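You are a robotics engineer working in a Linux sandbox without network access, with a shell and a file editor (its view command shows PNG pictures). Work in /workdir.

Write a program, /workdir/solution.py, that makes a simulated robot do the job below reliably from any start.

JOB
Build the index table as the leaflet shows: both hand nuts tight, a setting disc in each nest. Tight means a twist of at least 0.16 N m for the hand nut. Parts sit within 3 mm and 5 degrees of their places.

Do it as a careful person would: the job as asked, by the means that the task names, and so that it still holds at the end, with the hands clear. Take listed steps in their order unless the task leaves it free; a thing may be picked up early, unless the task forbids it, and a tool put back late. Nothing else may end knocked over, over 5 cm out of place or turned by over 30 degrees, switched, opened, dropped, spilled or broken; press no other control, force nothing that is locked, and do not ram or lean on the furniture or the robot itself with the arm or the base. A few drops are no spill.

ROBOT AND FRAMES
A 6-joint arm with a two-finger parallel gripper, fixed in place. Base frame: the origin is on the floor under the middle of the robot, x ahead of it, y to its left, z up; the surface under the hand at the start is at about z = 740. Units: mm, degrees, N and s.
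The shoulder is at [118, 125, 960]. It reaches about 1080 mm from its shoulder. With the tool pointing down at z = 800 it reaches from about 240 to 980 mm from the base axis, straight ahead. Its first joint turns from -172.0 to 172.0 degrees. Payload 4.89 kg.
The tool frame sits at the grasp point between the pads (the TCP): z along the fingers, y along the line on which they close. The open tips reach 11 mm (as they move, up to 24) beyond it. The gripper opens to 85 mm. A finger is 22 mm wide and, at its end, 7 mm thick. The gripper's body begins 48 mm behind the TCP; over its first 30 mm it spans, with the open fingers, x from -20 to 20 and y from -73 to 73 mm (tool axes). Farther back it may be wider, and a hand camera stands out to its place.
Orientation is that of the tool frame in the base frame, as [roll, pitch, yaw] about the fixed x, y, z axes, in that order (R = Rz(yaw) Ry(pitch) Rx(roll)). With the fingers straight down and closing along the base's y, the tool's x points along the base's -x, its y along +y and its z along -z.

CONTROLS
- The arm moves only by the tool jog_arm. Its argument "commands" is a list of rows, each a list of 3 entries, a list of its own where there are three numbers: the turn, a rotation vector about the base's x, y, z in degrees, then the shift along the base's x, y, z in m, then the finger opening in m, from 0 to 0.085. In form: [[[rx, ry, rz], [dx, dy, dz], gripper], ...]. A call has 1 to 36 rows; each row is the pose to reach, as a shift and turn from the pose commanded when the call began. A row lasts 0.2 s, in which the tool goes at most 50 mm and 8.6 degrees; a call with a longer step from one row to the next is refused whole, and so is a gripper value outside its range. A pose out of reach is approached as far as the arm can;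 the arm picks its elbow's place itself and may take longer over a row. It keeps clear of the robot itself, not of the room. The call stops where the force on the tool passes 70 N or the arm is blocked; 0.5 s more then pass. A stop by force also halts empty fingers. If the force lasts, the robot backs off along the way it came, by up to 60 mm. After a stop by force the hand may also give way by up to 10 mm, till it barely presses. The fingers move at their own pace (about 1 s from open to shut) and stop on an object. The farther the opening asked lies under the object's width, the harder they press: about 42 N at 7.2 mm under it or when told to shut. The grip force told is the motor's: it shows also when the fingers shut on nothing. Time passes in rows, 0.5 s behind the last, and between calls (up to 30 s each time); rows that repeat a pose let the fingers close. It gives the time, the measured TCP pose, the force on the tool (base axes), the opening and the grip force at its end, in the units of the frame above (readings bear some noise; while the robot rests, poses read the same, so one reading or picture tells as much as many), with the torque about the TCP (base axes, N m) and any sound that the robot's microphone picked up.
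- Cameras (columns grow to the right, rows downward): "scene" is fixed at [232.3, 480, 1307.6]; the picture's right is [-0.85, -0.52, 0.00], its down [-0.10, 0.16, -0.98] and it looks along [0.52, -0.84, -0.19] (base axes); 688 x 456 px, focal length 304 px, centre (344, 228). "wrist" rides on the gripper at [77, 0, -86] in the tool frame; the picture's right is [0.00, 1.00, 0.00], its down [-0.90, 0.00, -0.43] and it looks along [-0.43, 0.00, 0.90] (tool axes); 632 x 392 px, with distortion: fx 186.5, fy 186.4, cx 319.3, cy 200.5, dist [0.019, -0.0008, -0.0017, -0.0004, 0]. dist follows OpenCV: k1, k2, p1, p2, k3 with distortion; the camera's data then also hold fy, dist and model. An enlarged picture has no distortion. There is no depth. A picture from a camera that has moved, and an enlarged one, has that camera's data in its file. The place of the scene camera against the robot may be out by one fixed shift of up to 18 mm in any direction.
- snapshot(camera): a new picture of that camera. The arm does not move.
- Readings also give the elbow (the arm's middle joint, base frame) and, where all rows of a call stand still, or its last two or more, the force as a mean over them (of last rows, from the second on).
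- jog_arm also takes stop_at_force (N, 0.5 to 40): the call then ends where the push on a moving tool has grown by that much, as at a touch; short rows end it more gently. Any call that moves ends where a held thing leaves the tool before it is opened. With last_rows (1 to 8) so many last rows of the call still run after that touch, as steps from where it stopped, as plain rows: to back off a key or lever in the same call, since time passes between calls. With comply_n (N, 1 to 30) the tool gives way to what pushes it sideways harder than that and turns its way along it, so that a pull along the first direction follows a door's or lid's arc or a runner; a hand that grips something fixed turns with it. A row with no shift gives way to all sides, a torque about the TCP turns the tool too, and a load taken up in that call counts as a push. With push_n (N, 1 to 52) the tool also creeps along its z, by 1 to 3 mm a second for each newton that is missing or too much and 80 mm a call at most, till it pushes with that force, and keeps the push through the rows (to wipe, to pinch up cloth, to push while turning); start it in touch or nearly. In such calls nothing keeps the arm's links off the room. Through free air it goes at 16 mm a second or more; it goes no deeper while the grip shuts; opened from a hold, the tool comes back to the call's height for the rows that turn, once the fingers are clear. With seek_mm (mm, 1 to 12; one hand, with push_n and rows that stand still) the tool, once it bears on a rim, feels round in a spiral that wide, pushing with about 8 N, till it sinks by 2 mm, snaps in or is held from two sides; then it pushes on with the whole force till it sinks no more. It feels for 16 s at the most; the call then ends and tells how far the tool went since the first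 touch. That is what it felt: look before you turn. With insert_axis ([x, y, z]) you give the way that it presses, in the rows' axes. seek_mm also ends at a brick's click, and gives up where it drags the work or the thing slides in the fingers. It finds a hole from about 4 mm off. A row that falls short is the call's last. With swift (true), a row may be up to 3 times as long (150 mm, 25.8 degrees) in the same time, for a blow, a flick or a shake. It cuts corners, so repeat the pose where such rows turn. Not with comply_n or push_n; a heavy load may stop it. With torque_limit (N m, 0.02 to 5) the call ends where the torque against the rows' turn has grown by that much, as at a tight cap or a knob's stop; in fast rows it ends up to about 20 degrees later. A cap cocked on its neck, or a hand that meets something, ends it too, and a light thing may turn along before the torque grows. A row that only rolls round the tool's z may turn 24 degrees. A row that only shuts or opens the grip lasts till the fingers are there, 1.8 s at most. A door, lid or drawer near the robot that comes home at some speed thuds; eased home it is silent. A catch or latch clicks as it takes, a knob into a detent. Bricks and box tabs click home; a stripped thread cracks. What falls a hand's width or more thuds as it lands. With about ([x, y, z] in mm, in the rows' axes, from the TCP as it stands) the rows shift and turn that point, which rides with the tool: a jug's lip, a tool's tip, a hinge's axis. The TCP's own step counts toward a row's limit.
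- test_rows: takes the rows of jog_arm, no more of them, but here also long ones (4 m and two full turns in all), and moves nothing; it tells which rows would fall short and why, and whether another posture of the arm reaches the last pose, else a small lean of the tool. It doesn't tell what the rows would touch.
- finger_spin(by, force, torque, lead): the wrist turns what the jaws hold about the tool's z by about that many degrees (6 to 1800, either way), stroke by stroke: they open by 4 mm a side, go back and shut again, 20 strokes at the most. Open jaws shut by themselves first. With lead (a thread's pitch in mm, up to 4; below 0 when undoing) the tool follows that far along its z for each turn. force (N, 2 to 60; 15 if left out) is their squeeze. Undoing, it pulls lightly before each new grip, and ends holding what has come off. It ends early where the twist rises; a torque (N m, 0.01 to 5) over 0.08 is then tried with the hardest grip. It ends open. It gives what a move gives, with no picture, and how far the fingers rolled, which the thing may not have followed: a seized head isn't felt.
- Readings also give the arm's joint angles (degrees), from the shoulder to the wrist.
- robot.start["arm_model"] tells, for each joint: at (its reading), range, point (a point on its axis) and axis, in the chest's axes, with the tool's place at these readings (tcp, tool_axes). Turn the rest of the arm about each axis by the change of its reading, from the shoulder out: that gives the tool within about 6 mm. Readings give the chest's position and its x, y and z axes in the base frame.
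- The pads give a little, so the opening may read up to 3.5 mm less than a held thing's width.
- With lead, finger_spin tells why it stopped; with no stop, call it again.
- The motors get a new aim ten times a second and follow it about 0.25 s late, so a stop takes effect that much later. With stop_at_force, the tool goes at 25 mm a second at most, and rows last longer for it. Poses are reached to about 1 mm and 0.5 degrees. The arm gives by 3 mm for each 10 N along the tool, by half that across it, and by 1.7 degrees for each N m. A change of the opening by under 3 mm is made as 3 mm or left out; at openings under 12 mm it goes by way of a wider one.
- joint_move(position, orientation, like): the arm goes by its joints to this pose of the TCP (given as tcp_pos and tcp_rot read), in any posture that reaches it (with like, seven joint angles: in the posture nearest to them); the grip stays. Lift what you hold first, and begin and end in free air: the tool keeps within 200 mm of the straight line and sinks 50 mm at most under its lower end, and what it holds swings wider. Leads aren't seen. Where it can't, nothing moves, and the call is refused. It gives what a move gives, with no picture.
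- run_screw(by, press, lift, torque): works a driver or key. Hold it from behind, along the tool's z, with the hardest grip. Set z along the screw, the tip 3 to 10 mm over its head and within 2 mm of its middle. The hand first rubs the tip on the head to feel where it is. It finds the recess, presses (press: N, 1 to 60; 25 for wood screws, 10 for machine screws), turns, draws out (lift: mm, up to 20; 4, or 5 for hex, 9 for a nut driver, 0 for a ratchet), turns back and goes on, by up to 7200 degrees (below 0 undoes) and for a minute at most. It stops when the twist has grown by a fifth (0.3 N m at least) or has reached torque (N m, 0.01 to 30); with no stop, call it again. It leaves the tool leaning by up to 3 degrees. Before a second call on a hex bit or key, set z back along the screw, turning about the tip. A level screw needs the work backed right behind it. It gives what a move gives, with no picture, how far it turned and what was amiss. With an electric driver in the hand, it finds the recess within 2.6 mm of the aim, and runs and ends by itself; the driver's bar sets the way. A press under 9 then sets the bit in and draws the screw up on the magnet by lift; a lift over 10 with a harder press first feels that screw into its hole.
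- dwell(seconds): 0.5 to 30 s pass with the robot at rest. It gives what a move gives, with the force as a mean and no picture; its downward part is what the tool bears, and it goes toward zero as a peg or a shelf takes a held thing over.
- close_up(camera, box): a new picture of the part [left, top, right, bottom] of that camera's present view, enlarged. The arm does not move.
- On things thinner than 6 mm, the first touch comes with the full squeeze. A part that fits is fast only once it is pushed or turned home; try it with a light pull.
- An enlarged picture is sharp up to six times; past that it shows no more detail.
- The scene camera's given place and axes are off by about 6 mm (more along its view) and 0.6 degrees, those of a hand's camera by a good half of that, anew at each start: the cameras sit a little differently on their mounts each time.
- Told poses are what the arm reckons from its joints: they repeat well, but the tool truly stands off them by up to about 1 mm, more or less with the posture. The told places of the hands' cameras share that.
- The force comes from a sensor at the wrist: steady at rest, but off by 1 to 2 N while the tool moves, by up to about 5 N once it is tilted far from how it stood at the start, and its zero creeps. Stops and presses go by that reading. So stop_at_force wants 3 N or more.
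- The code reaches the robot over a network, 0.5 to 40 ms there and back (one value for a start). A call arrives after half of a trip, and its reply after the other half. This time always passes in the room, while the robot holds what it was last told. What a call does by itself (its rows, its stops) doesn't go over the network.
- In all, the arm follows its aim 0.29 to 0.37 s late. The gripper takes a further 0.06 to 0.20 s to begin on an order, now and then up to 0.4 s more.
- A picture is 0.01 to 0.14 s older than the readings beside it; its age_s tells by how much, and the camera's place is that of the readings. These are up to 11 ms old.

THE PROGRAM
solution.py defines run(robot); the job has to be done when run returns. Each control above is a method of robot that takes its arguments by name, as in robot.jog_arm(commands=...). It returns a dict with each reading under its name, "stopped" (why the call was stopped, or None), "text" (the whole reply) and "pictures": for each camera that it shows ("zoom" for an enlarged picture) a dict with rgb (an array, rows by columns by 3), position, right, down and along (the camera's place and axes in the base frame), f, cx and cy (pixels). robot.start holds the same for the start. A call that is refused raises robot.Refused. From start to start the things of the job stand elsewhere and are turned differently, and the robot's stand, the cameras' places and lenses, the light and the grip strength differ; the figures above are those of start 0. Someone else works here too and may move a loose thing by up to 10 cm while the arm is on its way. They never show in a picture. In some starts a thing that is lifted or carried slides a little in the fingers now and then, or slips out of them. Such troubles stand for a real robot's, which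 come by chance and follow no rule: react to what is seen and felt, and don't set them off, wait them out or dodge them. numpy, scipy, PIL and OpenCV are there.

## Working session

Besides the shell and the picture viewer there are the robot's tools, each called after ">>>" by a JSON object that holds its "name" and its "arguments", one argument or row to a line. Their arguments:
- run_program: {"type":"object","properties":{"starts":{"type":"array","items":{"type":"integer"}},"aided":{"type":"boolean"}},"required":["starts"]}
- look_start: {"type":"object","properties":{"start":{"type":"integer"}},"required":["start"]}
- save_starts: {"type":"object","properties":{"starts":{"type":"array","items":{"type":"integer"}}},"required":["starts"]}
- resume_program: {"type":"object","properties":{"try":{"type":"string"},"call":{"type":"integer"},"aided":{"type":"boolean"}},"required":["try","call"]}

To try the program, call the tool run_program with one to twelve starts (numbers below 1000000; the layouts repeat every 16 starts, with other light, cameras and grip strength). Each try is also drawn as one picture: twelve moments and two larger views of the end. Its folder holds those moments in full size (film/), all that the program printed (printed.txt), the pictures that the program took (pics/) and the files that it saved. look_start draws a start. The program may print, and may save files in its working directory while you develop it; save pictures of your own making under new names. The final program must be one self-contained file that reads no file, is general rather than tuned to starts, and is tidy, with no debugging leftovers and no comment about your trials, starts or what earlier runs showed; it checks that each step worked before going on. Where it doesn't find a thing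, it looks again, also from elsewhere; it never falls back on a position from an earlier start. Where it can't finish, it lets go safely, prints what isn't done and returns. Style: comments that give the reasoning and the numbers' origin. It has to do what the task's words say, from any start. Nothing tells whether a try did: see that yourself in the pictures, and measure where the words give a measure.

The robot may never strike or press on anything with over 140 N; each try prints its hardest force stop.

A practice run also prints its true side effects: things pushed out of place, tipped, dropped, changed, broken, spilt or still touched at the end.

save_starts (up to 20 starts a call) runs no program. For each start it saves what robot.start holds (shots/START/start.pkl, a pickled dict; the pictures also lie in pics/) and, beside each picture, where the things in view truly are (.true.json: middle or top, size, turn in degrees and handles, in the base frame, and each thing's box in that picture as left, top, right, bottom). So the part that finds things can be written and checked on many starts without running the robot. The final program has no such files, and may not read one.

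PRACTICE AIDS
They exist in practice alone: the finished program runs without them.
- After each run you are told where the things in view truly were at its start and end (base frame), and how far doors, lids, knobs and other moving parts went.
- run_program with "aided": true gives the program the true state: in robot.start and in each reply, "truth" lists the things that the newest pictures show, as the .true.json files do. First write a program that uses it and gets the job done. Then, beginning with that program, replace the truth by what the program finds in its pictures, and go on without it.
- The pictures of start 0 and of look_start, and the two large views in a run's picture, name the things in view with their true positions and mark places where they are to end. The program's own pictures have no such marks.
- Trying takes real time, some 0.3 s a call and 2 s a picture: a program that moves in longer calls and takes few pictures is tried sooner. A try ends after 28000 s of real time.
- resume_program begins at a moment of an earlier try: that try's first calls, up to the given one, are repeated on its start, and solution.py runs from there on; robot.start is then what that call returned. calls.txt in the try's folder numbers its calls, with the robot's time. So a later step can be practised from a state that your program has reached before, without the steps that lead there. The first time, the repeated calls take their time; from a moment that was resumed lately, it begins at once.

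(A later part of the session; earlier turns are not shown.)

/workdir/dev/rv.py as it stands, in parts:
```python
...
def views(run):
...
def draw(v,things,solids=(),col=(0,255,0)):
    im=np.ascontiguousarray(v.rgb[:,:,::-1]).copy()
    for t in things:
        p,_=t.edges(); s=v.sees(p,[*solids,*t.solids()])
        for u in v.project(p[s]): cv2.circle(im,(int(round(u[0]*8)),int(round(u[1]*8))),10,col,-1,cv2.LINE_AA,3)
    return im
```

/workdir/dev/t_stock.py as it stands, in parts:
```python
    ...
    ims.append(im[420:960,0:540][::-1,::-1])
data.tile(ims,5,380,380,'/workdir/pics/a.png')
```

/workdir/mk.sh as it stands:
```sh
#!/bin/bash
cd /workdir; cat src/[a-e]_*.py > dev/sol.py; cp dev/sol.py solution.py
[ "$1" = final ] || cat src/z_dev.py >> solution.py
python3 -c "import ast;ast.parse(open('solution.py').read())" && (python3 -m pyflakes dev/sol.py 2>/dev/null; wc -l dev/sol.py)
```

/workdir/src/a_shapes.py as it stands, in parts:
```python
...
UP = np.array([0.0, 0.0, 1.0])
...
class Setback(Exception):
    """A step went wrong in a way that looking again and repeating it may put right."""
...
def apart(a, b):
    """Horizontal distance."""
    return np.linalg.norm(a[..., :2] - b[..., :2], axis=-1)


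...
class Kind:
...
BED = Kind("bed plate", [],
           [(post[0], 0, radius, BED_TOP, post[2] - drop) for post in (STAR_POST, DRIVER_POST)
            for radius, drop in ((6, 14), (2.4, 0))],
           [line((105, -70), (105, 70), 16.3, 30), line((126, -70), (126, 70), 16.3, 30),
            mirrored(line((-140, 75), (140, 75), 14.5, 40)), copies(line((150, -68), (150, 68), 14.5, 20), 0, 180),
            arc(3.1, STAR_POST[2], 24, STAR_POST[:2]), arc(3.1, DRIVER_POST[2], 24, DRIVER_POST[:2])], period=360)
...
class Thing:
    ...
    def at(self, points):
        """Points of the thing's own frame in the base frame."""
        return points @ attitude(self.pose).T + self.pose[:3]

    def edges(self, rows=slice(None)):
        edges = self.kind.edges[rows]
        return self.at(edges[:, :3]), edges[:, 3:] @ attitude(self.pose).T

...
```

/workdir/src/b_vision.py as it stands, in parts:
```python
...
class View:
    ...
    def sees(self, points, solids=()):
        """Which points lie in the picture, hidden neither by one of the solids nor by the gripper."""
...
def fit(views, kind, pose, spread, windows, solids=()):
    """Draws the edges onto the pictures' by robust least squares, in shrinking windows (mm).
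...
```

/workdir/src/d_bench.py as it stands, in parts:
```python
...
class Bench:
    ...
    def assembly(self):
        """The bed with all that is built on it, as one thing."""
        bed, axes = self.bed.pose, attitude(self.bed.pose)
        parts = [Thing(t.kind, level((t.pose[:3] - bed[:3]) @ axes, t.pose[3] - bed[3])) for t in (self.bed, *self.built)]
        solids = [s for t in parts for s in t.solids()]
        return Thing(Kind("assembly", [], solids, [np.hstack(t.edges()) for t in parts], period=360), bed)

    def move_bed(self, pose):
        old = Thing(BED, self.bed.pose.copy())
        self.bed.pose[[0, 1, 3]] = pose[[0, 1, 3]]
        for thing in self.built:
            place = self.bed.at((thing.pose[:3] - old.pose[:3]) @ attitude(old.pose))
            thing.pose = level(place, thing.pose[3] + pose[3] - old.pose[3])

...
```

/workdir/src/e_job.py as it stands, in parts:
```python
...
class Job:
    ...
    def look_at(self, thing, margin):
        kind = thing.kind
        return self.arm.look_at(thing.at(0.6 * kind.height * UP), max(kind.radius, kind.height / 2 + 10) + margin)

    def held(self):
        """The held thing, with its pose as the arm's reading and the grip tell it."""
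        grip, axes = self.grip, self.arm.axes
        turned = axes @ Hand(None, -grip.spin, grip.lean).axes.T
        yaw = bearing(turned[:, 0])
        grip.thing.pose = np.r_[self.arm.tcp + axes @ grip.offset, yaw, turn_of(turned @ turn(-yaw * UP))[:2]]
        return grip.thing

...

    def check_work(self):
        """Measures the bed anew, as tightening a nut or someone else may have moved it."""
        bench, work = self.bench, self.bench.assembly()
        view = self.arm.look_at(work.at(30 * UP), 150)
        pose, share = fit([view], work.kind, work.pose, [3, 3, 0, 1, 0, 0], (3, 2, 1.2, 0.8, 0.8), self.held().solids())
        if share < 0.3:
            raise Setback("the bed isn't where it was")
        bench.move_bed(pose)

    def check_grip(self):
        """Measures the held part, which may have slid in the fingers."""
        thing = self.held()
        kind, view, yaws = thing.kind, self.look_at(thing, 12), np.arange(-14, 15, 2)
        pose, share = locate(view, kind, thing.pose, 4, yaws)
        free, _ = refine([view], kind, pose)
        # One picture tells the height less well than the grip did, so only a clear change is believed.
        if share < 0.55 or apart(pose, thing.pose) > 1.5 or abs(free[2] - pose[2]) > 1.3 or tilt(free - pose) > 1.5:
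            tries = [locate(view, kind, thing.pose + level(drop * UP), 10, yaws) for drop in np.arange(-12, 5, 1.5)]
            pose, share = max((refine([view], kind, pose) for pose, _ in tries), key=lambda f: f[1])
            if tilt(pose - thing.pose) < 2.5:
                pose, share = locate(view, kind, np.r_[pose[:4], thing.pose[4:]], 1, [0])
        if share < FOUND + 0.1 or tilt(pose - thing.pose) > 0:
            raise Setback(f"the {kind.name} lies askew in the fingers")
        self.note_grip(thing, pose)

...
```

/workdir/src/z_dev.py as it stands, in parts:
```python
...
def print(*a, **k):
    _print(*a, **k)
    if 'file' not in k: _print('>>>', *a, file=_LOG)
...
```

```bash
cd /workdir; cat src/c_arm.py src/d_bench.py src/z_dev.py; cat dev/rv.py
```

```text
# ---------------------------------------------------------------------------- the arm

class Hand(namedtuple("Hand", "tcp yaw lean")):
    """A pose of the tool with its closing line level.  `yaw` points from the TCP to the camera's side;
    at `lean` 0 the fingers point down, and a positive lean swings them towards that side."""

    @property
    def axes(self):
        x = heading(self.yaw)
        return np.c_[x, np.cross(x, UP), -UP] @ turn([0, self.lean, 0])

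    def moved(self, shift=0.0, yaw=0.0):
        return Hand(self.tcp + shift, self.yaw + yaw, self.lean)

    def posture(self):
        """First joint, distance from shoulder to wrist, and last joint.  The lengths are the arm model's."""
        axes = self.axes
        wrist = self.tcp - 242 * axes[:, 2] - [60, 0, 960]
        swing = bearing(wrist) - np.degrees(np.arcsin(134 / max(134, np.hypot(*wrist[:2]))))
        outward = np.cross(axes[:, 2], heading(swing + 90))
        wrist -= 100 * outward / np.linalg.norm(outward)
        return swing, np.hypot(wrist @ heading(swing), wrist[2]), bearing(outward @ axes * [-1, 1, 1])

    def reachable(self):
        """Upper arm and forearm make 817 mm, and the last joint ends at 175 degrees."""
        _, stretch, twist = self.posture()
        return 300 < stretch < 806 and abs(twist) < 168

    def within_reach(self):
        swing, stretch, _ = self.posture()
        return self.moved(-heading(swing) * max(0, stretch - 810))

    def turn_to(self, goal):
        """The turn in yaw to the goal that doesn't take the last joint past its ends."""
        (swing0, _, twist0), (swing1, _, twist1) = self.posture(), goal.posture()
        rough = wrap(swing1 - swing0) - (twist1 - twist0)
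        return rough + wrap(goal.yaw - self.yaw - rough)

    def balls(self, opening):
        """Balls (middles, radii) that cover fingers, links, body, camera and wrist."""
        side, end = opening / 2, fingertip(opening)
        half = [(x, side + 4, end - back, 5) for x in (-6, 6) for back in (5, 14)]
        half += [(0, side + 8, end - 30, 12), (0, side + 10, end - 48, 16), (0, side / 2 + 30, -55, 22)]
        balls = np.array([*half, *np.multiply(half, [1, -1, 1, 1]), (75, 0, -100, 32), (-45, 0, -97, 25),
                          (0, 0, -90, 40), (0, 0, -150, 45), (0, 0, -230, 60)])
        return self.tcp + balls[:, :3] @ self.axes.T, balls[:, 3]


def facing(position, twist, lean=0.0):
    """The hand at a position with its last joint at about `twist`; 0 has the camera towards the robot."""
    return Hand(position, Hand(position, 0.0, 0.0).posture()[0] + 180 - twist, lean)


class Arm:
    """Absolute poses on top of jog_arm, whose rows count from the pose last commanded."""

    def __init__(self, robot):
        self.robot, self.reading = robot, robot.start
        self.opening = 85.0          # as commanded
        self.holding = None          # the width of what has to stay between the fingers
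        self.aim, self.aim_axes = self.tcp, self.axes
        self.mount = np.zeros(6)
        self.wide = self.view(robot.start["pictures"]["wrist"])

    @property
    def tcp(self):
        return np.array(self.reading["tcp_pos"], float)

    @property
    def axes(self):
        return Rotation.from_euler("xyz", self.reading["tcp_rot"], degrees=True).as_matrix()

    @property
    def hand(self):
        axes = self.aim_axes
        return Hand(self.aim, bearing(axes[:, 1]) + 90, np.degrees(np.arcsin(axes[2, 0])))

    @property
    def width(self):
        return self.reading["gripper_width"]

    def send(self, hands, **options):
        """One call.  Returns whether it ran to its end."""
        rows = [[turn_of(h.axes @ self.aim_axes.T).tolist(), ((h.tcp - self.aim) / 1000).tolist(), self.opening / 1000]
                for h in hands]
        try:
            self.reading = self.robot.jog_arm(commands=rows, **options)
        except self.robot.Refused as refusal:
            raise Setback(f"a move was refused: {refusal}") from refusal
        last = hands[-1]
        off, turned = self.tcp - last.tcp, turn_of(self.axes @ last.axes.T)
        stopped = bool(self.reading["stopped"])
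        # The commanded pose isn't told.  Each landing scatters round it by about 0.4 mm, so the
        # readings only nudge its estimate, unless the call ended somewhere else.
        trust = 1.0 if stopped or np.linalg.norm(off) > 2.5 or np.linalg.norm(turned) > 2 else 0.35
        self.aim, self.aim_axes = last.tcp + trust * off, turn(trust * turned) @ last.axes
        if "push_n" in options:
            self.aim = np.r_[last.tcp[:2], self.tcp[2]]
        if self.holding and self.width < self.holding - 6:
            self.holding = None
            raise Setback("the part left the fingers")
        return not stopped

    def follow(self, hands, step=42.0, turn_step=7.8, rest=1, **options):
        """Passes through poses whose yaws count on from the present one.  Returns False at a stop."""
        rows, last = [], self.hand
        for hand in hands:
            change = np.hypot(hand.yaw - last.yaw, hand.lean - last.lean)
            n = int(max(np.linalg.norm(hand.tcp - last.tcp) / step, change / turn_step)) + 1
            rows += [Hand(*(a + (b - a) * k / n for a, b in zip(last, hand))) for k in range(1, n + 1)]
            last = hand
        rows += rows[-1:] * rest
        while rows:
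            # A call's turns are kept under half a turn, where a rotation vector flips.
            n = next((k for k, row in enumerate(rows[:36]) if abs(row.yaw - rows[0].yaw) > 150), 36)
            if not self.send(rows[:n], **options):
                return False
            rows = rows[n:]
        return True

    def move(self, goal, **options):
        """Goes straight to a pose."""
        return self.follow([goal._replace(yaw=self.hand.yaw + self.hand.turn_to(goal))], **options)

    def feel(self, goal, force):
        """Goes straight to a pose, slowly, until the push has grown by `force`.  Returns whether it got there."""
        return self.move(goal, step=4.5, rest=0, stop_at_force=force)

    def set_opening(self, opening):
        self.opening, self.holding = min(opening, 85.0), None
        self.send([self.hand])

    def view(self, picture):
        return View(picture, self.tcp, self.axes, self.width, self.mount)

    def enlarge(self, box):
        return self.view(self.robot.close_up(camera="wrist", box=[float(b) for b in box])["pictures"]["zoom"])

    def look_at(self, middle, radius):
        """An enlarged picture of a ball.  The camera rides on the tool, so the first picture tells where it lies."""
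        wide = self.wide
        point = wide.tcp + wide.tool @ self.axes.T @ (middle - self.tcp)
        size = np.array(wide.rgb.shape[1::-1])
        half = np.minimum(max(33, radius * wide.scale(point)) * size / size[1], size / 2)     # six times at most
        centre = np.clip(wide.project(point), half, size - half)
        return self.enlarge([*centre - half, *centre + half])


# ---------------------------------------------------------------------------- what lies where

FOUND = 0.4      # share of a thing's edges that a close picture shows at the least; a wrong place gives under 0.3


class Bench:
    """Finds the things on the table and moves the hand among them."""

    def __init__(self, arm):
        self.arm = arm
        self.table = ROUGH_TABLE_Z
        self.bed = None
        self.loose, self.built = [], []
        self.bare = np.zeros(CELLS.shape[:2], bool)         # where the table has been seen
        self.room = np.full(CELLS.shape[:2], 1000.0)        # distance to unknown things such as the leaflet
        self.refuted = []                                   # sightings that a close look didn't bear out

    def things(self, but=None):
        return [t for t in (self.bed, *self.built, *self.loose) if t and t is not but]

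    def solids(self, but=None):
        return [s for t in self.things(but) for s in t.solids()]

    def cloud(self, but=None):
        return np.vstack([np.zeros((0, 3)), *[t.at(t.kind.cloud) for t in self.things(but)]])

    def missing(self, kind):
        return sum(t.kind is kind for t in self.things()) < kind.count

    def assembly(self):
        """The bed with all that is built on it, as one thing."""
        bed, axes = self.bed.pose, attitude(self.bed.pose)
        parts = [Thing(t.kind, level((t.pose[:3] - bed[:3]) @ axes, t.pose[3] - bed[3])) for t in (self.bed, *self.built)]
        solids = [s for t in parts for s in t.solids()]
        return Thing(Kind("assembly", [], solids, [np.hstack(t.edges()) for t in parts], period=360), bed)

    def move_bed(self, pose):
        old = Thing(BED, self.bed.pose.copy())
        self.bed.pose[[0, 1, 3]] = pose[[0, 1, 3]]
        for thing in self.built:
            place = self.bed.at((thing.pose[:3] - old.pose[:3]) @ attitude(old.pose))
            thing.pose = level(place, thing.pose[3] + pose[3] - old.pose[3])

    # ---- looking round

    def overview(self, attempt=0):
        """Pictures of the whole table from above.  Each attempt takes them from other places."""
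        arm, views = self.arm, []
        height, radius = ((450, 720), (380, 620), (380, 790))[attempt % 3]
        if not self.bare.any():
            self.bare = Plan(arm.wide, self.table).bare
        arm.opening = 85.0
        self.rise()
        left = list(np.arange(-154, 155, 22) + 8 * (attempt % 3))
        while True:
            # Each picture shows where the table goes on.  With none in sight, all bearings are tried.
            spread = bearing(CELLS[self.bare & (np.linalg.norm(CELLS, axis=2) < 1100)])
            low, high = np.percentile(spread, [0.3, 99.7]) if len(spread) > 1000 else (-180, 180)
            wanted = [b for b in left if low < b < high]
            if not wanted:
                return views
            b = min(wanted, key=lambda b: abs(b - bearing(arm.tcp)))
            left.remove(b)
            # The picture's long side runs outward, across the table's whole depth.
            spot = radius * heading(b) + (self.table + height) * UP
            self.travel(Hand(spot + 50 * heading(b - 90), b - 90, 0.0).within_reach(), floor=330)
            views.append(arm.enlarge([130, 0, 510, 235]))       # the part of the view above the fingers
            self.bare |= Plan(views[-1], self.table).bare

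    def find_bed(self, views):
        """The bed's pose, found by its orange stripe, or None."""
        kind, found = self.assembly().kind if self.bed else BED, []
        for view in views:
            for middle, across in Plan(view, self.table + BED_TOP).stripes():
                for yaw in (across, across + 180):
                    pose = level(middle - STRIPE_X * heading(yaw) + self.table * UP, yaw)
                    pose = search(view, kind, pose, 6, 2, (-2, -1, 0, 1, 2))
                    found.append(fit([view], kind, pose, [10, 10, 10, 3, 0, 0], (5, 3, 2, 2)))
        pose, share = max(found, key=lambda f: f[1], default=(None, 0))
        return np.r_[pose[:2], self.table, pose[3:]] if share > 0.6 else None

    def calibrate(self):
        """The camera sits up to 10 mm off its told place.  Views of the bed from all sides tell how; the
        leaning ones tell the camera's height on the tool from the table's."""
        arm, views = self.arm, []
        for twist, height, lean in ((-150, 170, 0), (-90, 200, 22), (-30, 220, 0), (30, 170, 0), (90, 200, 22), (150, 220, 0)):
            hand = facing(self.bed.pose[:3] + height * UP, twist, lean)
            self.travel(hand.moved(-(30 - lean) * heading(hand.yaw)).within_reach(), floor=140)
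            views.append(arm.look_at(self.bed.at(BED_TOP * UP), 150))
        x, share = fit(views, BED, np.r_[self.bed.pose, arm.mount], [20, 20, 10, 5, 0, 0, 6, 6, 8, 1, 1, 1],
                       (10, 8, 6, 4, 3, 2, 1.2, 0.8, 0.8))
        if share > 0.6:
            self.bed.pose, arm.mount, self.table = x[:6], x[6:], x[2]
        return share > 0.6

    def take_stock(self, views):
        """Lists the loose parts that the pictures show, and maps what else stands on the table."""
        sightings, self.bare = [], np.zeros_like(self.bare)
        self.loose = []
        for view in views:
            view.remount(self.arm.mount)
            plan = Plan(view, self.table + 8)
            self.bare |= plan.bare
            for middle, radius in plan.blobs():
                for kind in PARTS:
                    if kind.blob[0] < radius < kind.blob[1]:
                        pose, share = locate(view, kind, level(middle + self.table * UP), 8 + kind.radius / 6)
                        thing = Thing(kind, pose)
                        sightings.append((share - 8 * colour_miss(view, thing, plan.table_tint), thing))
        # What several pictures agree on comes first.
        sightings = [(score, thing) for score, thing in sightings if score > 0.33
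                     and not any(t.kind is thing.kind and apart(t.pose, thing.pose) < 4 and score < 0.6 for t in self.refuted)]
        votes = [sum(s for s, t in sightings if t.kind is thing.kind and apart(t.pose, thing.pose) < 8) + score
                 for score, thing in sightings]
        for k in np.argsort(votes)[::-1]:
            thing = sightings[k][1]
            if self.missing(thing.kind) and all(apart(t.pose, thing.pose) > 22 for t in self.loose + self.built):
                self.loose.append(thing)
        known = np.zeros(self.bare.shape, np.uint8)
        known[cell_of(self.cloud())] = 1
        known = cv2.dilate(known, np.ones((11, 11))) > 0      # with their sides and shadows
        table = np.zeros_like(known, np.uint8)
        if self.bare.any():
            cv2.fillConvexPoly(table, cv2.convexHull(cv2.findNonZero(np.uint8(self.bare))), 1)
        covered = np.uint8(table & ~self.bare & ~known)
        unknown = covered & cv2.dilate(cv2.erode(covered, np.ones((21, 21))), np.ones((41, 41)))     # over 50 mm wide
        self.room = depth_within(unknown == 0) - depth_within(unknown)
        self.bare = (self.bare | known) & (table > 0)

    def hunt(self, kind, around, seat):
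        """Looks from three sides for a part that may lie at any height, on the bed or stuck over its seat."""
        arm, views = self.arm, []
        middle = np.r_[around[:2], self.table]
        for twist in (-100, 0, 100):
            hand = facing(middle + 190 * UP, twist)
            self.travel(hand.moved(-15 * heading(hand.yaw)).within_reach(), floor=140)
            views.append(arm.look_at(middle + 40 * UP, 140))
        heights = np.arange(0, 100, 3)[:, None] * UP
        edges = Thing(kind, level(middle)).edges(slice(kind.n_centred))
        spots = []
        for shifts, n in (((grid(140, 2.5) + heights[:, None]).reshape(-1, 3), 10),
                          (heights + np.r_[seat[:2] - middle[:2], 0], 1)):
            scores = sum(view.match(*edges, shifts, 2.5, ()) for view in views)
            for thing in self.things():
                if thing.kind is kind:
                    scores[np.linalg.norm(middle + shifts - thing.pose[:3], axis=1) < 9] = -9
            for _ in range(n):
                spots.append(shifts[scores.argmax()])
                scores[np.linalg.norm(shifts - spots[-1], axis=1) < 10] = -9
        found, solids = [], self.solids()
        table_tint = arm.enlarge([130, 0, 510, 235]).table_tint()
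        for spot in spots:
            pose = search(views[1], kind, level(middle + spot), 2.4, 1.2)
            pose, _ = fit(views, kind, pose, [5, 5, 5, 5 * bool(kind.period), 15, 15], (3, 3, 2, 2, 1.2), solids)
            pose, share = refine(views, kind, pose, solids)
            thing = Thing(kind, pose)
            if all(np.linalg.norm(pose[:3] - t.pose[:3]) > 6 for t in self.things() if t.kind is kind):
                found.append((share - 8 * min(colour_miss(view, thing, table_tint) for view in views), thing))
        score, thing = max(found, key=lambda f: f[0], default=(0, None))
        if score > FOUND:
            self.loose.append(thing)

    def begin(self):
        """Finds the bed and all parts; one that isn't found would be an unknown obstacle, too."""
        views = []
        for attempt in range(3):
            views += self.overview(attempt)
            if not self.bed:
                pose = self.find_bed(views)
                self.bed = None if pose is None else Thing(BED, pose)
                if not (self.bed and self.calibrate()):
                    self.bed = None
                    continue
            self.take_stock(views)
            if not any(map(self.missing, PARTS)):
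                break
        if not self.bed:
            raise GiveUp("the bed plate wasn't found")

    def look_again(self, kind, last_seen, seat):
        """Looks round afresh, until all parts of a kind are accounted for."""
        for attempt in range(3):
            views = self.overview(attempt)
            pose = self.find_bed(views)
            if pose is not None and (apart(pose, self.bed.pose) > 3 or abs(wrap(pose[3] - self.bed.pose[3])) > 2):
                self.move_bed(pose)
            self.take_stock(views)
            for place in (last_seen, seat):
                if self.missing(kind):
                    self.hunt(kind, place, seat)
            if not self.missing(kind):
                return

    def free_spot(self, thing):
        """The nearest bare spot where a part can be gripped from straight above."""
        taken = ~cv2.morphologyEx(np.uint8(self.bare), cv2.MORPH_CLOSE, np.ones((5, 5))).astype(bool)
        taken[cell_of(self.cloud(but=thing))] = True
        margin = np.minimum(depth_within(~taken), self.room - 30) - thing.kind.radius
        # Upright, the hand reaches 900 mm from the first joint with room to hover.
        usable = (margin > 10) & (np.abs(apart(CELLS, np.array([60, 0])) - 665) < 215)
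        if not usable.any():
            raise GiveUp(f"no free spot for the {thing.kind.name}")
        cost = apart(CELLS, thing.pose) + 10 * np.maximum(0, 40 - margin)
        return CELLS[usable][cost[usable].argmin()] + self.table * UP

    # ---- moving about

    def clearance(self, hand, opening, cloud):
        middles, radii = hand.balls(opening)
        gap = self.room[cell_of(middles)]
        cloud = cloud[apart(cloud, hand.tcp) < 200]
        if len(cloud):
            above = np.maximum(0, middles[:, None, 2] - cloud[:, 2])
            gap = np.minimum(gap, np.hypot(apart(middles[:, None], cloud), above).min(1))
        return (gap - radii).min()

    def rise(self):
        """Straight up till the fingers are above all parts."""
        hand = self.arm.hand
        if hand.tcp[2] < self.table + 150:
            self.arm.move(hand.moved((self.table + 150 - hand.tcp[2]) * UP).within_reach(), rest=0)

    def travel(self, goal, grip=None, floor=55.0):
        """Goes to a pose round the unknown things and just over the known ones, at least `floor` over the table."""
        start, opening = self.arm.hand, self.arm.width if grip else max(self.arm.width, self.arm.opening)
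        total = start.turn_to(goal)
        inward = -heading(bearing(start.tcp + goal.tcp))

        def route(detour):
            n = int(max((apart(start.tcp, goal.tcp) + 2 * detour) / 20, np.hypot(total, goal.lean - start.lean) / 7.6)) + 1
            return [Hand(start.tcp + t * (goal.tcp - start.tcp) + 4 * t * (1 - t) * detour * inward,
                         start.yaw + t * total, start.lean + t * (goal.lean - start.lean)) for t in np.linspace(0, 1, n + 1)]

        def outline(hand):
            """Middles, radii and lowest heights of all that moves."""
            middles, radii = hand.balls(opening)
            lows = middles[:, 2] - radii
            if not grip:
                return middles, radii, lows
            foot = grip.foot(hand)
            return np.vstack([middles, foot]), np.r_[radii, grip.thing.kind.radius], np.r_[lows, foot[2]]

        def cost(detour):
            gaps = [(self.room[cell_of(middles)] - radii).min() for middles, radii, _ in map(outline, route(detour))]
            return detour + 30 * max(0, min(20, gaps[0], gaps[-1]) - min(gaps))

        hands = route(min((0, 40, 80, 130, 200), key=cost))
        cloud, heights = self.cloud(but=grip and grip.thing), []
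        for hand in hands:
            middles, radii, lows = outline(hand)
            near = cloud[apart(cloud, hand.tcp) < 220]
            under = np.where(apart(middles[:, None], near) < radii[:, None] + 25, near[:, 2] + 12, 0)
            heights.append(hand.tcp[2] + (under.max(1, initial=self.table + floor) - lows).max())
        heights[0], heights[-1] = max(heights[0], start.tcp[2]), max(heights[-1], goal.tcp[2])
        # Ramps of 30 mm a stage, since the arm cuts corners.  It doesn't dip between two high stretches.
        stage = np.arange(len(hands))
        heights = (np.array(heights) - 30 * np.abs(stage[:, None] - stage)).max(1)
        heights = np.minimum(np.maximum.accumulate(heights), np.maximum.accumulate(heights[::-1])[::-1])
        hands = [h.moved((z - h.tcp[2]) * UP).within_reach() for h, z in zip(hands, heights)]
        if abs(total) < 3.8 * len(hands) and not grip:
            hands = hands[:-1:2] + hands[-1:]
        if not self.arm.follow([*hands, goal._replace(yaw=start.yaw + total)], rest=2):
            raise Setback("the arm was stopped on its way")




# ---- development logging
import pickle as _pk, sys as _sys, traceback as _tb
np.set_printoptions(precision=2, suppress=True, linewidth=200)
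_LOG = open('dev.txt', 'w', buffering=1); _V = []; _N = [0]
def _log(*a): print(*a, file=_LOG)
_print = print
def print(*a, **k):
    _print(*a, **k)
    if 'file' not in k: _print('>>>', *a, file=_LOG)
def _who():
    f = _sys._getframe(2); n = []
    while f and len(n) < 2:
        if f.f_code.co_name not in ('follow', 'move', 'feel', 'look_at', 'enlarge', '_send', '_enl', '_loc', '<lambda>', 'locate'): n.append(f.f_code.co_name)
        f = f.f_back
    return '<'.join(n)
_s0 = Arm.send
def _send(self, hands, **o):
    _N[0] += 1
    try: return _s0(self, hands, **o)
    finally:
        r = self.reading; h = hands[-1]
        _log('#%d t=%.1f %s n=%d p=%s y=%.1f l=%.1f e=%s r=%s F=%s T=%s w=%.1f %s %s' % (_N[0], r['time_s'], _who(), len(hands), np.round(self.tcp, 1), wrap(h.yaw), h.lean, np.round(self.tcp - h.tcp, 1), np.round(turn_of(self.axes @ h.axes.T), 1), r['contact_force'], r['wrist_torque'], r['gripper_width'], (r['stopped'] or '')[8:60], [l[:80] for l in r['text'].split('\n') if any(w in l.lower() for w in ('sound', 'heard', 'thud', 'click', 'crack'))] or ''))
Arm.send = _send
_e0 = Arm.enlarge
def _enl(self, box):
    _N[0] += 1; v = _e0(self, box); v.n = _N[0]; _V.append((_N[0], _who(), v.tcp, v.tool, v.opening, self.mount.copy())); _log('#%d picture %s' % (_N[0], _who())); return v
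Arm.enlarge = _enl
_f0 = fit; _F = []
def fit(views, kind, pose, spread, windows, solids=()):
    x, q = _f0(views, kind, pose, spread, windows, solids)
    c = _sys._getframe(1).f_code.co_name
    if c not in ('locate', 'find_bed', 'refine'):
        _log('   fit', c, kind.name, 'q=%.2f' % q, 'x', x, 'd', x - pose); _F.append((getattr(views[-1], 'n', 0), kind.name, np.array(pose), x, q, list(solids)))
    return x, q
_l0 = locate
def locate(view, kind, pose, reach, yaws=None, solids=()):
    x, q = _l0(view, kind, pose, reach, yaws, solids)
    c = _sys._getframe(1).f_code.co_name
    if c != 'take_stock' and reach != 10:
        _log('   locate', c, kind.name, 'q=%.2f' % q, 'x', x, 'd', (x - pose)[:4]); _F.append((view.n, kind.name, np.array(pose), x, q, list(solids)))
    return x, q
_rf0 = refine
def refine(views, kind, pose, solids=()):
    x, q = _rf0(views, kind, pose, solids); c = _sys._getframe(1).f_code.co_name
    if c != '<genexpr>': _log('   refine', c, kind.name, 'q=%.2f' % q, 'x', x, 'd', x - pose)
    return x, q
_t0 = Bench.take_stock
def _ts(self, views):
    _t0(self, views); _log('   stock missing', [k.name for k in PARTS if self.missing(k)], [(t.kind.name, *np.round(t.pose[:2]).tolist()) for t in self.loose])
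    cv2.imwrite('map%d.png' % _N[0], np.dstack([np.uint8(self.bare) * 200, np.uint8(np.clip(self.room, 0, 255)), np.uint8(self.room < 0) * 255]))
Bench.take_stock = _ts
_r0 = run
def run(robot):
    try: _r0(robot)
    finally: _pk.dump((_V, _F), open('views.pkl', 'wb'))
"""Load views of a run."""
import pickle, json, glob, sys, numpy as np, cv2
sys.path.insert(0,'/workdir/dev')
from sol import *
np.set_printoptions(precision=2, suppress=True, linewidth=200)
def views(run):
    d='/workdir/runs/'+run
    V,F=pickle.load(open(d+'/views.pkl','rb'))
    files=sorted(glob.glob(d+'/pics/*_zoom.png'),key=lambda f:int(f.split('/')[-1].split('_')[0]))
    assert len(files)==len(V),(len(files),len(V))
    class L(dict):
        def __missing__(s,n):
            k=[v[0] for v in V].index(n); f=files[k]; j=json.load(open(f[:-3]+'json'))
            j['rgb']=cv2.imread(f)[:,:,::-1].copy()
            s[n]=View(j,*V[k][2:]); s[n].who=V[k][1]; return s[n]
    return L(),V,F
KINDS={k.name:k for k in (*PARTS,BED)}
def draw(v,things,solids=(),col=(0,255,0)):
    im=np.ascontiguousarray(v.rgb[:,:,::-1]).copy()
    for t in things:
        p,_=t.edges(); s=v.sees(p,[*solids,*t.solids()])
        for u in v.project(p[s]): cv2.circle(im,(int(round(u[0]*8)),int(round(u[1]*8))),10,col,-1,cv2.LINE_AA,3)
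    return im
```

```bash
cd /workdir; ls runs | tail -15; grep -h "fit check_work" runs/017_start*/dev.txt | awk '{print $4,$5,$6,$0}' | cut -c1-220 | head -50
```

```text
016_start6
016_start7
016_start8
017_start0
017_start1
017_start10
017_start11
017_start12
017_start13
017_start14
017_start15
017_start4
017_start7
017_start8
017_start9
q=0.97 x [    fit check_work assembly q=0.97 x [ 569.35 -498.51  740.55  224.96    0.      0.  ] d [-0.1   0.13  0.   -0.05  0.    0.  ]
q=0.85 x [    fit check_work assembly q=0.85 x [ 569.46 -498.23  740.55  225.01    0.      0.  ] d [0.11 0.28 0.   0.06 0.   0.  ]
q=0.22 x [    fit check_work assembly q=0.22 x [ 569.68 -498.08  740.55  225.2     0.      0.  ] d [0.22 0.15 0.   0.19 0.   0.  ]
q=0.22 x [    fit check_work assembly q=0.22 x [ 569.8  -497.78  740.55  225.13    0.      0.  ] d [0.34 0.45 0.   0.12 0.   0.  ]
q=0.24 x [    fit check_work assembly q=0.24 x [ 570.03 -498.32  740.55  225.01    0.      0.  ] d [ 0.57 -0.09  0.   -0.    0.    0.  ]
q=0.23 x [    fit check_work assembly q=0.23 x [ 569.81 -498.17  740.55  225.13    0.      0.  ] d [0.35 0.06 0.   0.12 0.   0.  ]
q=0.23 x [    fit check_work assembly q=0.23 x [ 570.05 -498.13  740.55  225.11    0.      0.  ] d [0.59 0.1  0.   0.1  0.   0.  ]
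q=0.22 x [    fit check_work assembly q=0.22 x [ 569.85 -497.8   740.55  225.13    0.      0.  ] d [0.39 0.44 0.   0.12 0.   0.  ]
q=0.23 x [    fit check_work assembly q=0.23 x [ 570.07 -498.55  740.55  224.99    0.      0.  ] d [ 0.61 -0.32  0.   -0.03  0.    0.  ]
q=0.96 x [    fit check_work assembly q=0.96 x [ 547.85 -516.46  740.24  136.77    0.      0.  ] d [-0.21  0.26  0.   -0.03  0.    0.  ]
q=0.75 x [    fit check_work assembly q=0.75 x [ 548.38 -516.82  740.24  136.79    0.      0.  ] d [ 0.54 -0.37  0.    0.02  0.    0.  ]
q=0.20 x [    fit check_work assembly q=0.20 x [ 548.13 -517.26  740.24  136.84    0.      0.  ] d [-0.25 -0.43  0.    0.06  0.    0.  ]
q=0.21 x [    fit check_work assembly q=0.21 x [ 548.5  -516.88  740.24  136.91    0.      0.  ] d [ 0.12 -0.06  0.    0.12  0.    0.  ]
q=0.19 x [    fit check_work assembly q=0.19 x [ 548.4  -516.98  740.24  136.94    0.      0.  ] d [ 0.02 -0.15  0.    0.16  0.    0.  ]
q=0.19 x [    fit check_work assembly q=0.19 x [ 548.57 -517.03  740.24  136.97    0.      0.  ] d [ 0.19 -0.21  0.    0.18  0.    0.  ]
q=0.20 x [    fit check_work assembly q=0.20 x [ 548.57 -516.94  740.24  136.91    0.      0.  ] d [ 0.19 -0.12  0.    0.12  0.    0.  ]
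q=0.20 x [    fit check_work assembly q=0.20 x [ 548.42 -517.11  740.24  136.97    0.      0.  ] d [ 0.04 -0.28  0.    0.18  0.    0.  ]
q=0.20 x [    fit check_work assembly q=0.20 x [ 548.29 -517.09  740.24  136.97    0.      0.  ] d [-0.09 -0.26  0.    0.18  0.    0.  ]
q=0.20 x [    fit check_work assembly q=0.20 x [ 548.2  -517.05  740.24  136.9     0.      0.  ] d [-0.18 -0.23  0.    0.12  0.    0.  ]
q=0.87 x [    fit check_work assembly q=0.87 x [ 607.58 -486.48  740.14   37.11    0.      0.  ] d [ 0.17  0.27  0.   -0.09  0.    0.  ]
q=0.86 x [    fit check_work assembly q=0.86 x [ 607.29 -486.84  740.14   37.      0.      0.  ] d [-0.29 -0.36  0.   -0.11  0.    0.  ]
q=0.23 x [    fit check_work assembly q=0.23 x [ 607.16 -487.22  740.14   37.03    0.      0.  ] d [-0.13 -0.38  0.    0.03  0.    0.  ]
q=0.23 x [    fit check_work assembly q=0.23 x [ 607.21 -487.26  740.14   37.16    0.      0.  ] d [-0.08 -0.42  0.    0.16  0.    0.  ]
q=0.24 x [    fit check_work assembly q=0.24 x [ 607.26 -487.44  740.14   37.22    0.      0.  ] d [-0.03 -0.6   0.    0.22  0.    0.  ]
q=0.24 x [    fit check_work assembly q=0.24 x [ 607.1  -487.36  740.14   37.17    0.      0.  ] d [-0.19 -0.52  0.    0.17  0.    0.  ]
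q=0.24 x [    fit check_work assembly q=0.24 x [ 606.87 -487.55  740.14   37.25    0.      0.  ] d [-0.41 -0.71  0.    0.25  0.    0.  ]
q=0.23 x [    fit check_work assembly q=0.23 x [ 606.88 -487.12  740.14   37.08    0.      0.  ] d [-0.41 -0.28  0.    0.08  0.    0.  ]
q=0.24 x [    fit check_work assembly q=0.24 x [ 607.16 -487.14  740.14   37.17    0.      0.  ] d [-0.13 -0.3   0.    0.17  0.    0.  ]
q=0.23 x [    fit check_work assembly q=0.23 x [ 607.16 -487.4   740.14   37.21    0.      0.  ] d [-0.13 -0.56  0.    0.21  0.    0.  ]
q=0.85 x [    fit check_work assembly q=0.85 x [ 543.03 -376.86  740.05   44.67    0.      0.  ] d [ 0.33  0.59  0.   -0.15  0.    0.  ]
q=0.89 x [    fit check_work assembly q=0.89 x [ 542.83 -377.45  740.05   44.8     0.      0.  ] d [-0.2  -0.59  0.    0.13  0.    0.  ]
q=0.22 x [    fit check_work assembly q=0.22 x [ 542.3  -377.72  740.05   44.75    0.      0.  ] d [-0.53 -0.27  0.   -0.05  0.    0.  ]
q=0.22 x [    fit check_work assembly q=0.22 x [ 542.54 -377.94  740.05   44.72    0.      0.  ] d [-0.29 -0.49  0.   -0.07  0.    0.  ]
q=0.22 x [    fit check_work assembly q=0.22 x [ 542.63 -377.8   740.05   44.81    0.      0.  ] d [-0.2  -0.35  0.    0.02  0.    0.  ]
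q=0.22 x [    fit check_work assembly q=0.22 x [ 541.98 -377.63  740.05   44.61    0.      0.  ] d [-0.85 -0.18  0.   -0.19  0.    0.  ]
q=0.22 x [    fit check_work assembly q=0.22 x [ 542.02 -377.73  740.05   44.65    0.      0.  ] d [-0.81 -0.28  0.   -0.15  0.    0.  ]
q=0.23 x [    fit check_work assembly q=0.23 x [ 542.23 -377.49  740.05   44.75    0.      0.  ] d [-0.61 -0.04  0.   -0.04  0.    0.  ]
q=0.22 x [    fit check_work assembly q=0.22 x [ 542.34 -377.91  740.05   44.74    0.      0.  ] d [-0.49 -0.46  0.   -0.06  0.    0.  ]
q=0.23 x [    fit check_work assembly q=0.23 x [ 542.15 -377.59  740.05   44.69    0.      0.  ] d [-0.68 -0.15  0.   -0.1   0.    0.  ]
q=0.95 x [    fit check_work assembly q=0.95 x [ 422.62 -514.52  740.71  222.11    0.      0.  ] d [-0.    0.24  0.   -0.12  0.    0.  ]
q=0.89 x [    fit check_work assembly q=0.89 x [ 422.42 -514.22  740.71  222.2     0.      0.  ] d [-0.21  0.3   0.    0.09  0.    0.  ]
q=0.20 x [    fit check_work assembly q=0.20 x [ 423.11 -514.25  740.71  222.2     0.      0.  ] d [ 0.69 -0.03  0.    0.    0.    0.  ]
q=0.19 x [    fit check_work assembly q=0.19 x [ 423.15 -514.    740.71  222.25    0.      0.  ] d [0.73 0.22 0.   0.06 0.   0.  ]
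q=0.20 x [    fit check_work assembly q=0.20 x [ 423.17 -514.31  740.71  222.16    0.      0.  ] d [ 0.75 -0.09  0.   -0.04  0.    0.  ]
q=0.21 x [    fit check_work assembly q=0.21 x [ 423.26 -514.15  740.71  222.18    0.      0.  ] d [ 0.85  0.07  0.   -0.02  0.    0.  ]
q=0.20 x [    fit check_work assembly q=0.20 x [ 423.3  -514.36  740.71  222.18    0.      0.  ] d [ 0.88 -0.14  0.   -0.02  0.    0.  ]
q=0.20 x [    fit check_work assembly q=0.20 x [ 423.3  -514.11  740.71  222.19    0.      0.  ] d [ 0.89  0.11  0.   -0.    0.    0.  ]
q=0.18 x [    fit check_work assembly q=0.18 x [ 423.04 -514.16  740.71  222.27    0.      0.  ] d [0.62 0.06 0.   0.08 0.   0.  ]
q=0.94 x [    fit check_work assembly q=0.94 x [ 519.21 -533.27  740.52  224.12    0.      0.  ] d [-0.17 -0.19  0.   -0.07  0.    0.  ]
q=0.88 x [    fit check_work assembly q=0.88 x [ 519.61 -532.9   740.52  224.12    0.      0.  ] d [0.41 0.36 0.   0.01 0.   0.  ]
```

```bash
cd /workdir; cat > dev/t2.py <<'E'
from rv import *
L,V,F=views('017_start0')
ims=[]
k=0
for n,name,p0,x,q,solids in F:
    if name=='assembly':
        k+=1
        if k in (2,3):
            v=L[n]; t=Thing(BED,x)
            p,_=t.edges(); print(n,q,v.sees(p,[*solids,*t.solids()]).sum(),len(p))
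            ims.append(draw(v,[t],solids))
cv2.imwrite('/workdir/pics/a.png',np.hstack(ims))
E
cd dev; python3 t2.py
```

```text
46 0.8536317 159 228
61 0.21628527 47 228
```

View /workdir/pics/a.png

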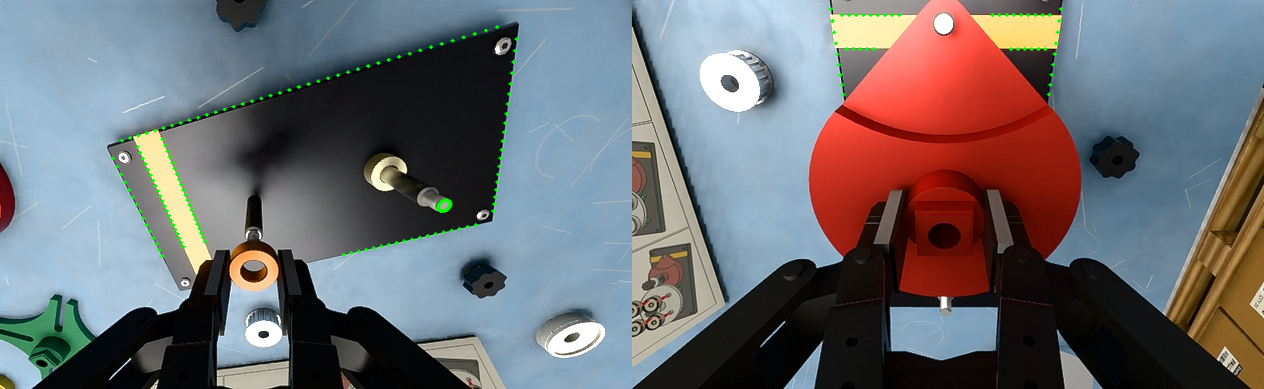

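```bash
cd /workdir; python3 - <<'E'
import re
p='src/e_job.py'; s=open(p).read()
old=s[s.index("    def check_work(self):"):s.index("    def check_grip(self):")]
new='''    def check_work(self):
        """Measures the bed anew, as tightening a nut or someone else may have moved it."""
        work, hiding = self.bench.assembly(), self.held().solids()
        view = self.arm.look_at(work.at(30 * UP), 150)
        seen = view.sees(work.edges()[0], [*hiding, *work.solids()])
        if seen.sum() < 30:       # a held wheel can hide nearly all of it
            return
        visible = Kind("assembly", [], work.kind.solids, [work.kind.edges[seen]], period=360)
        pose, share = fit([view], visible, work.pose, [3, 3, 0, 1, 0, 0], (3, 2, 1.2, 0.8, 0.8), hiding)
        if share < 0.3:
            raise Setback("the bed isn't where it was")
        if seen.sum() > 100 or apart(pose, work.pose) > 1.5:       # a few edges tell only a large shift
            self.bench.move_bed(pose)

'''
s=s.replace(old,new); open(p,'w').write(s)
E
./mk.sh
```

```text
1317 dev/sol.py
```

>>> {"name": "run_program", "arguments": {
  "starts": [0,1,4]
}}

```text
start 0: the program ran to its end; ended at 769 s after 449 calls; force stops 0; side effects: none; picture: runs/018_start0/film.png
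truly, at the start (base frame, mm): bed plate middle [569.0, -499.0, 788.0], turned -135.0 degrees; short bush middle [418.0, -468.0, 745.0], turned -4.0 degrees; tall bush middle [525.0, -370.0, 748.0], turned 145.0 degrees; driver wheel middle [278.0, -668.0, 759.0], turned -130.0 degrees; star wheel middle [420.0, -814.0, 755.0], turned -38.0 degrees; toothed pulley middle [619.0, -663.0, 750.0], turned -164.0 degrees; dial plate middle [714.0, -206.0, 753.0], turned -17.0 degrees; disc nest middle [924.0, -320.0, 748.0], turned -65.0 degrees; setting disc middle [179.0, -769.0, 746.0], turned 38.0 degrees; disc nest middle [909.0, -84.0, 748.0], turned -22.0 degrees; setting disc middle [461.0, -954.0, 746.0], turned 161.0 degrees; disc nest middle [949.0, -184.0, 748.0], turned -151.0 degrees; setting disc middle [205.0, -879.0, 746.0], turned -129.0 degrees; disc nest middle [937.0, -499.0, 748.0], turned -10.0 degrees; setting disc middle [361.0, -943.0, 746.0], turned 30.0 degrees; hand nut middle [459.0, -420.0, 750.0], turned 65.0 degrees
truly, at the end (base frame, mm): bed plate middle [569.0, -499.0, 788.0], turned -135.0 degrees; driver wheel middle [526.0, -542.0, 786.0], turned -135.0 degrees; star wheel middle [608.0, -460.0, 788.0], turned -46.0 degrees; toothed pulley middle [534.0, -534.0, 808.0], turned -47.0 degrees; dial plate middle [608.0, -460.0, 810.0], turned -45.0 degrees; disc nest middle [660.0, -460.0, 813.0], turned -50.0 degrees; setting disc middle [660.0, -460.0, 823.0], turned 83.0 degrees; disc nest middle [556.0, -460.0, 813.0], turned -7.0 degrees; setting disc middle [608.0, -512.0, 823.0], turned 176.0 degrees; disc nest middle [608.0, -408.0, 813.0], turned 180.0 degrees; setting disc middle [556.0, -460.0, 823.0], turned -42.0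 degrees; disc nest middle [608.0, -512.0, 813.0], turned -25.0 degrees; setting disc middle [608.0, -408.0, 823.0], turned 60.0 degrees; hand nut middle [534.0, -534.0, 829.0], turned 68.0 degrees; hand nut middle [608.0, -460.0, 834.0], turned -110.0 degrees; leaflet middle [754.0, -765.0, 873.0], turned -139.0 degrees
setting disc 4: the part left the fingers
All steps are done.

start 1: the program ran to its end; ended at 401 s after 232 calls; force stops 0; side effects: none; picture: runs/018_start1/film.png
truly, at the start (base frame, mm): bed plate middle [548.0, -517.0, 788.0], turned 137.0 degrees; short bush middle [381.0, -389.0, 745.0], turned 41.0 degrees; tall bush middle [577.0, -238.0, 748.0], turned 68.0 degrees; driver wheel middle [228.0, -665.0, 759.0], turned -139.0 degrees; star wheel middle [436.0, -712.0, 755.0], turned -131.0 degrees; toothed pulley middle [316.0, -586.0, 750.0], turned -61.0 degrees; dial plate middle [985.0, -344.0, 753.0], turned 104.0 degrees; disc nest middle [706.0, -348.0, 748.0], turned -127.0 degrees; setting disc middle [294.0, -790.0, 746.0], turned -77.0 degrees; disc nest middle [688.0, -236.0, 748.0], turned -114.0 degrees; setting disc middle [154.0, -787.0, 746.0], turned -139.0 degrees; disc nest middle [851.0, -461.0, 748.0], turned -121.0 degrees; setting disc middle [226.0, -983.0, 746.0], turned -84.0 degrees; disc nest middle [805.0, -125.0, 748.0], turned 45.0 degrees; setting disc middle [175.0, -886.0, 746.0], turned 119.0 degrees; hand nut middle [77.0, -756.0, 750.0], turned 23.0 degrees
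truly, at the end (base frame, mm): bed plate middle [548.0, -517.0, 788.0], turned 137.0 degrees; driver wheel middle [503.0, -476.0, 786.0], turned 142.0 degrees; toothed pulley middle [512.0, -483.0, 808.0], turned -36.0 degrees; dial plate middle [588.0, -554.0, 810.0], turned 47.0 degrees; disc nest middle [706.0, -348.0, 748.0], turned -127.0 degrees; setting disc middle [294.0, -790.0, 746.0], turned -77.0 degrees; disc nest middle [688.0, -236.0, 748.0], turned -114.0 degrees; setting disc middle [154.0, -787.0, 746.0], turned -139.0 degrees; disc nest middle [851.0, -461.0, 748.0], turned -121.0 degrees; setting disc middle [226.0, -983.0, 746.0], turned -84.0 degrees; disc nest middle [805.0, -125.0, 748.0], turned 45.0 degrees; setting disc middle [175.0, -886.0, 746.0], turned 119.0 degrees; hand nut middle [588.0, -554.0, 840.0], turned 16.0 degrees; hand nut middle [511.0, -483.0, 829.0], turned -125.0 degrees
hand nut on the star post: a move was refused: row 1 steps farther than a row can; nothing moved
Not done (the hand nut lies out of reach): hand nut on the star post, disc nest 1, disc nest 2, disc nest 3, disc nest 4, setting disc 1, setting disc 2, setting disc 3, setting disc 4

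start 4: the program ran to its end; ended at 756 s after 436 calls; force stops 0; side effects: none; picture: runs/018_start4/film.png
truly, at the start (base frame, mm): bed plate middle [505.0, -515.0, 788.0], turned -132.0 degrees; short bush middle [460.0, -290.0, 745.0], turned 110.0 degrees; tall bush middle [331.0, -325.0, 748.0], turned -167.0 degrees; driver wheel middle [150.0, -559.0, 759.0], turned -34.0 degrees; star wheel middle [339.0, -697.0, 755.0], turned -119.0 degrees; toothed pulley middle [238.0, -455.0, 750.0], turned 50.0 degrees; dial plate middle [604.0, -207.0, 753.0], turned -137.0 degrees; disc nest middle [934.0, -372.0, 748.0], turned 15.0 degrees; setting disc middle [212.0, -735.0, 746.0], turned 41.0 degrees; disc nest middle [423.0, -367.0, 748.0], turned -130.0 degrees; setting disc middle [65.0, -806.0, 746.0], turned -162.0 degrees; disc nest middle [787.0, -143.0, 748.0], turned 55.0 degrees; setting disc middle [297.0, -971.0, 746.0], turned -105.0 degrees; disc nest middle [717.0, -35.0, 748.0], turned 31.0 degrees; setting disc middle [302.0, -834.0, 746.0], turned 61.0 degrees; hand nut middle [93.0, -717.0, 750.0], turned -6.0 degrees
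truly, at the end (base frame, mm): bed plate middle [504.0, -515.0, 788.0], turned -132.0 degrees; driver wheel middle [463.0, -561.0, 786.0], turned -132.0 degrees; toothed pulley middle [471.0, -553.0, 808.0], turned 139.0 degrees; dial plate middle [541.0, -474.0, 810.0], turned -132.0 degrees; disc nest middle [593.0, -471.0, 813.0], turned 45.0 degrees; setting disc middle [544.0, -527.0, 823.0], turned 71.0 degrees; disc nest middle [544.0, -527.0, 813.0], turned -129.0 degrees; setting disc middle [489.0, -478.0, 823.0], turned -72.0 degrees; disc nest middle [538.0, -423.0, 813.0], turned 25.0 degrees; setting disc middle [538.0, -422.0, 823.0], turned -75.0 degrees; disc nest middle [489.0, -477.0, 813.0], turned 46.0 degrees; setting disc middle [593.0, -471.0, 823.0], turned 122.0 degrees; hand nut middle [541.0, -474.0, 834.0], turned 24.0 degrees; hand nut middle [471.0, -552.0, 829.0], turned -125.0 degrees; leaflet middle [614.0, -721.0, 873.0], turned -134.0 degrees
tall bush: the part left the fingers
All steps are done.
```

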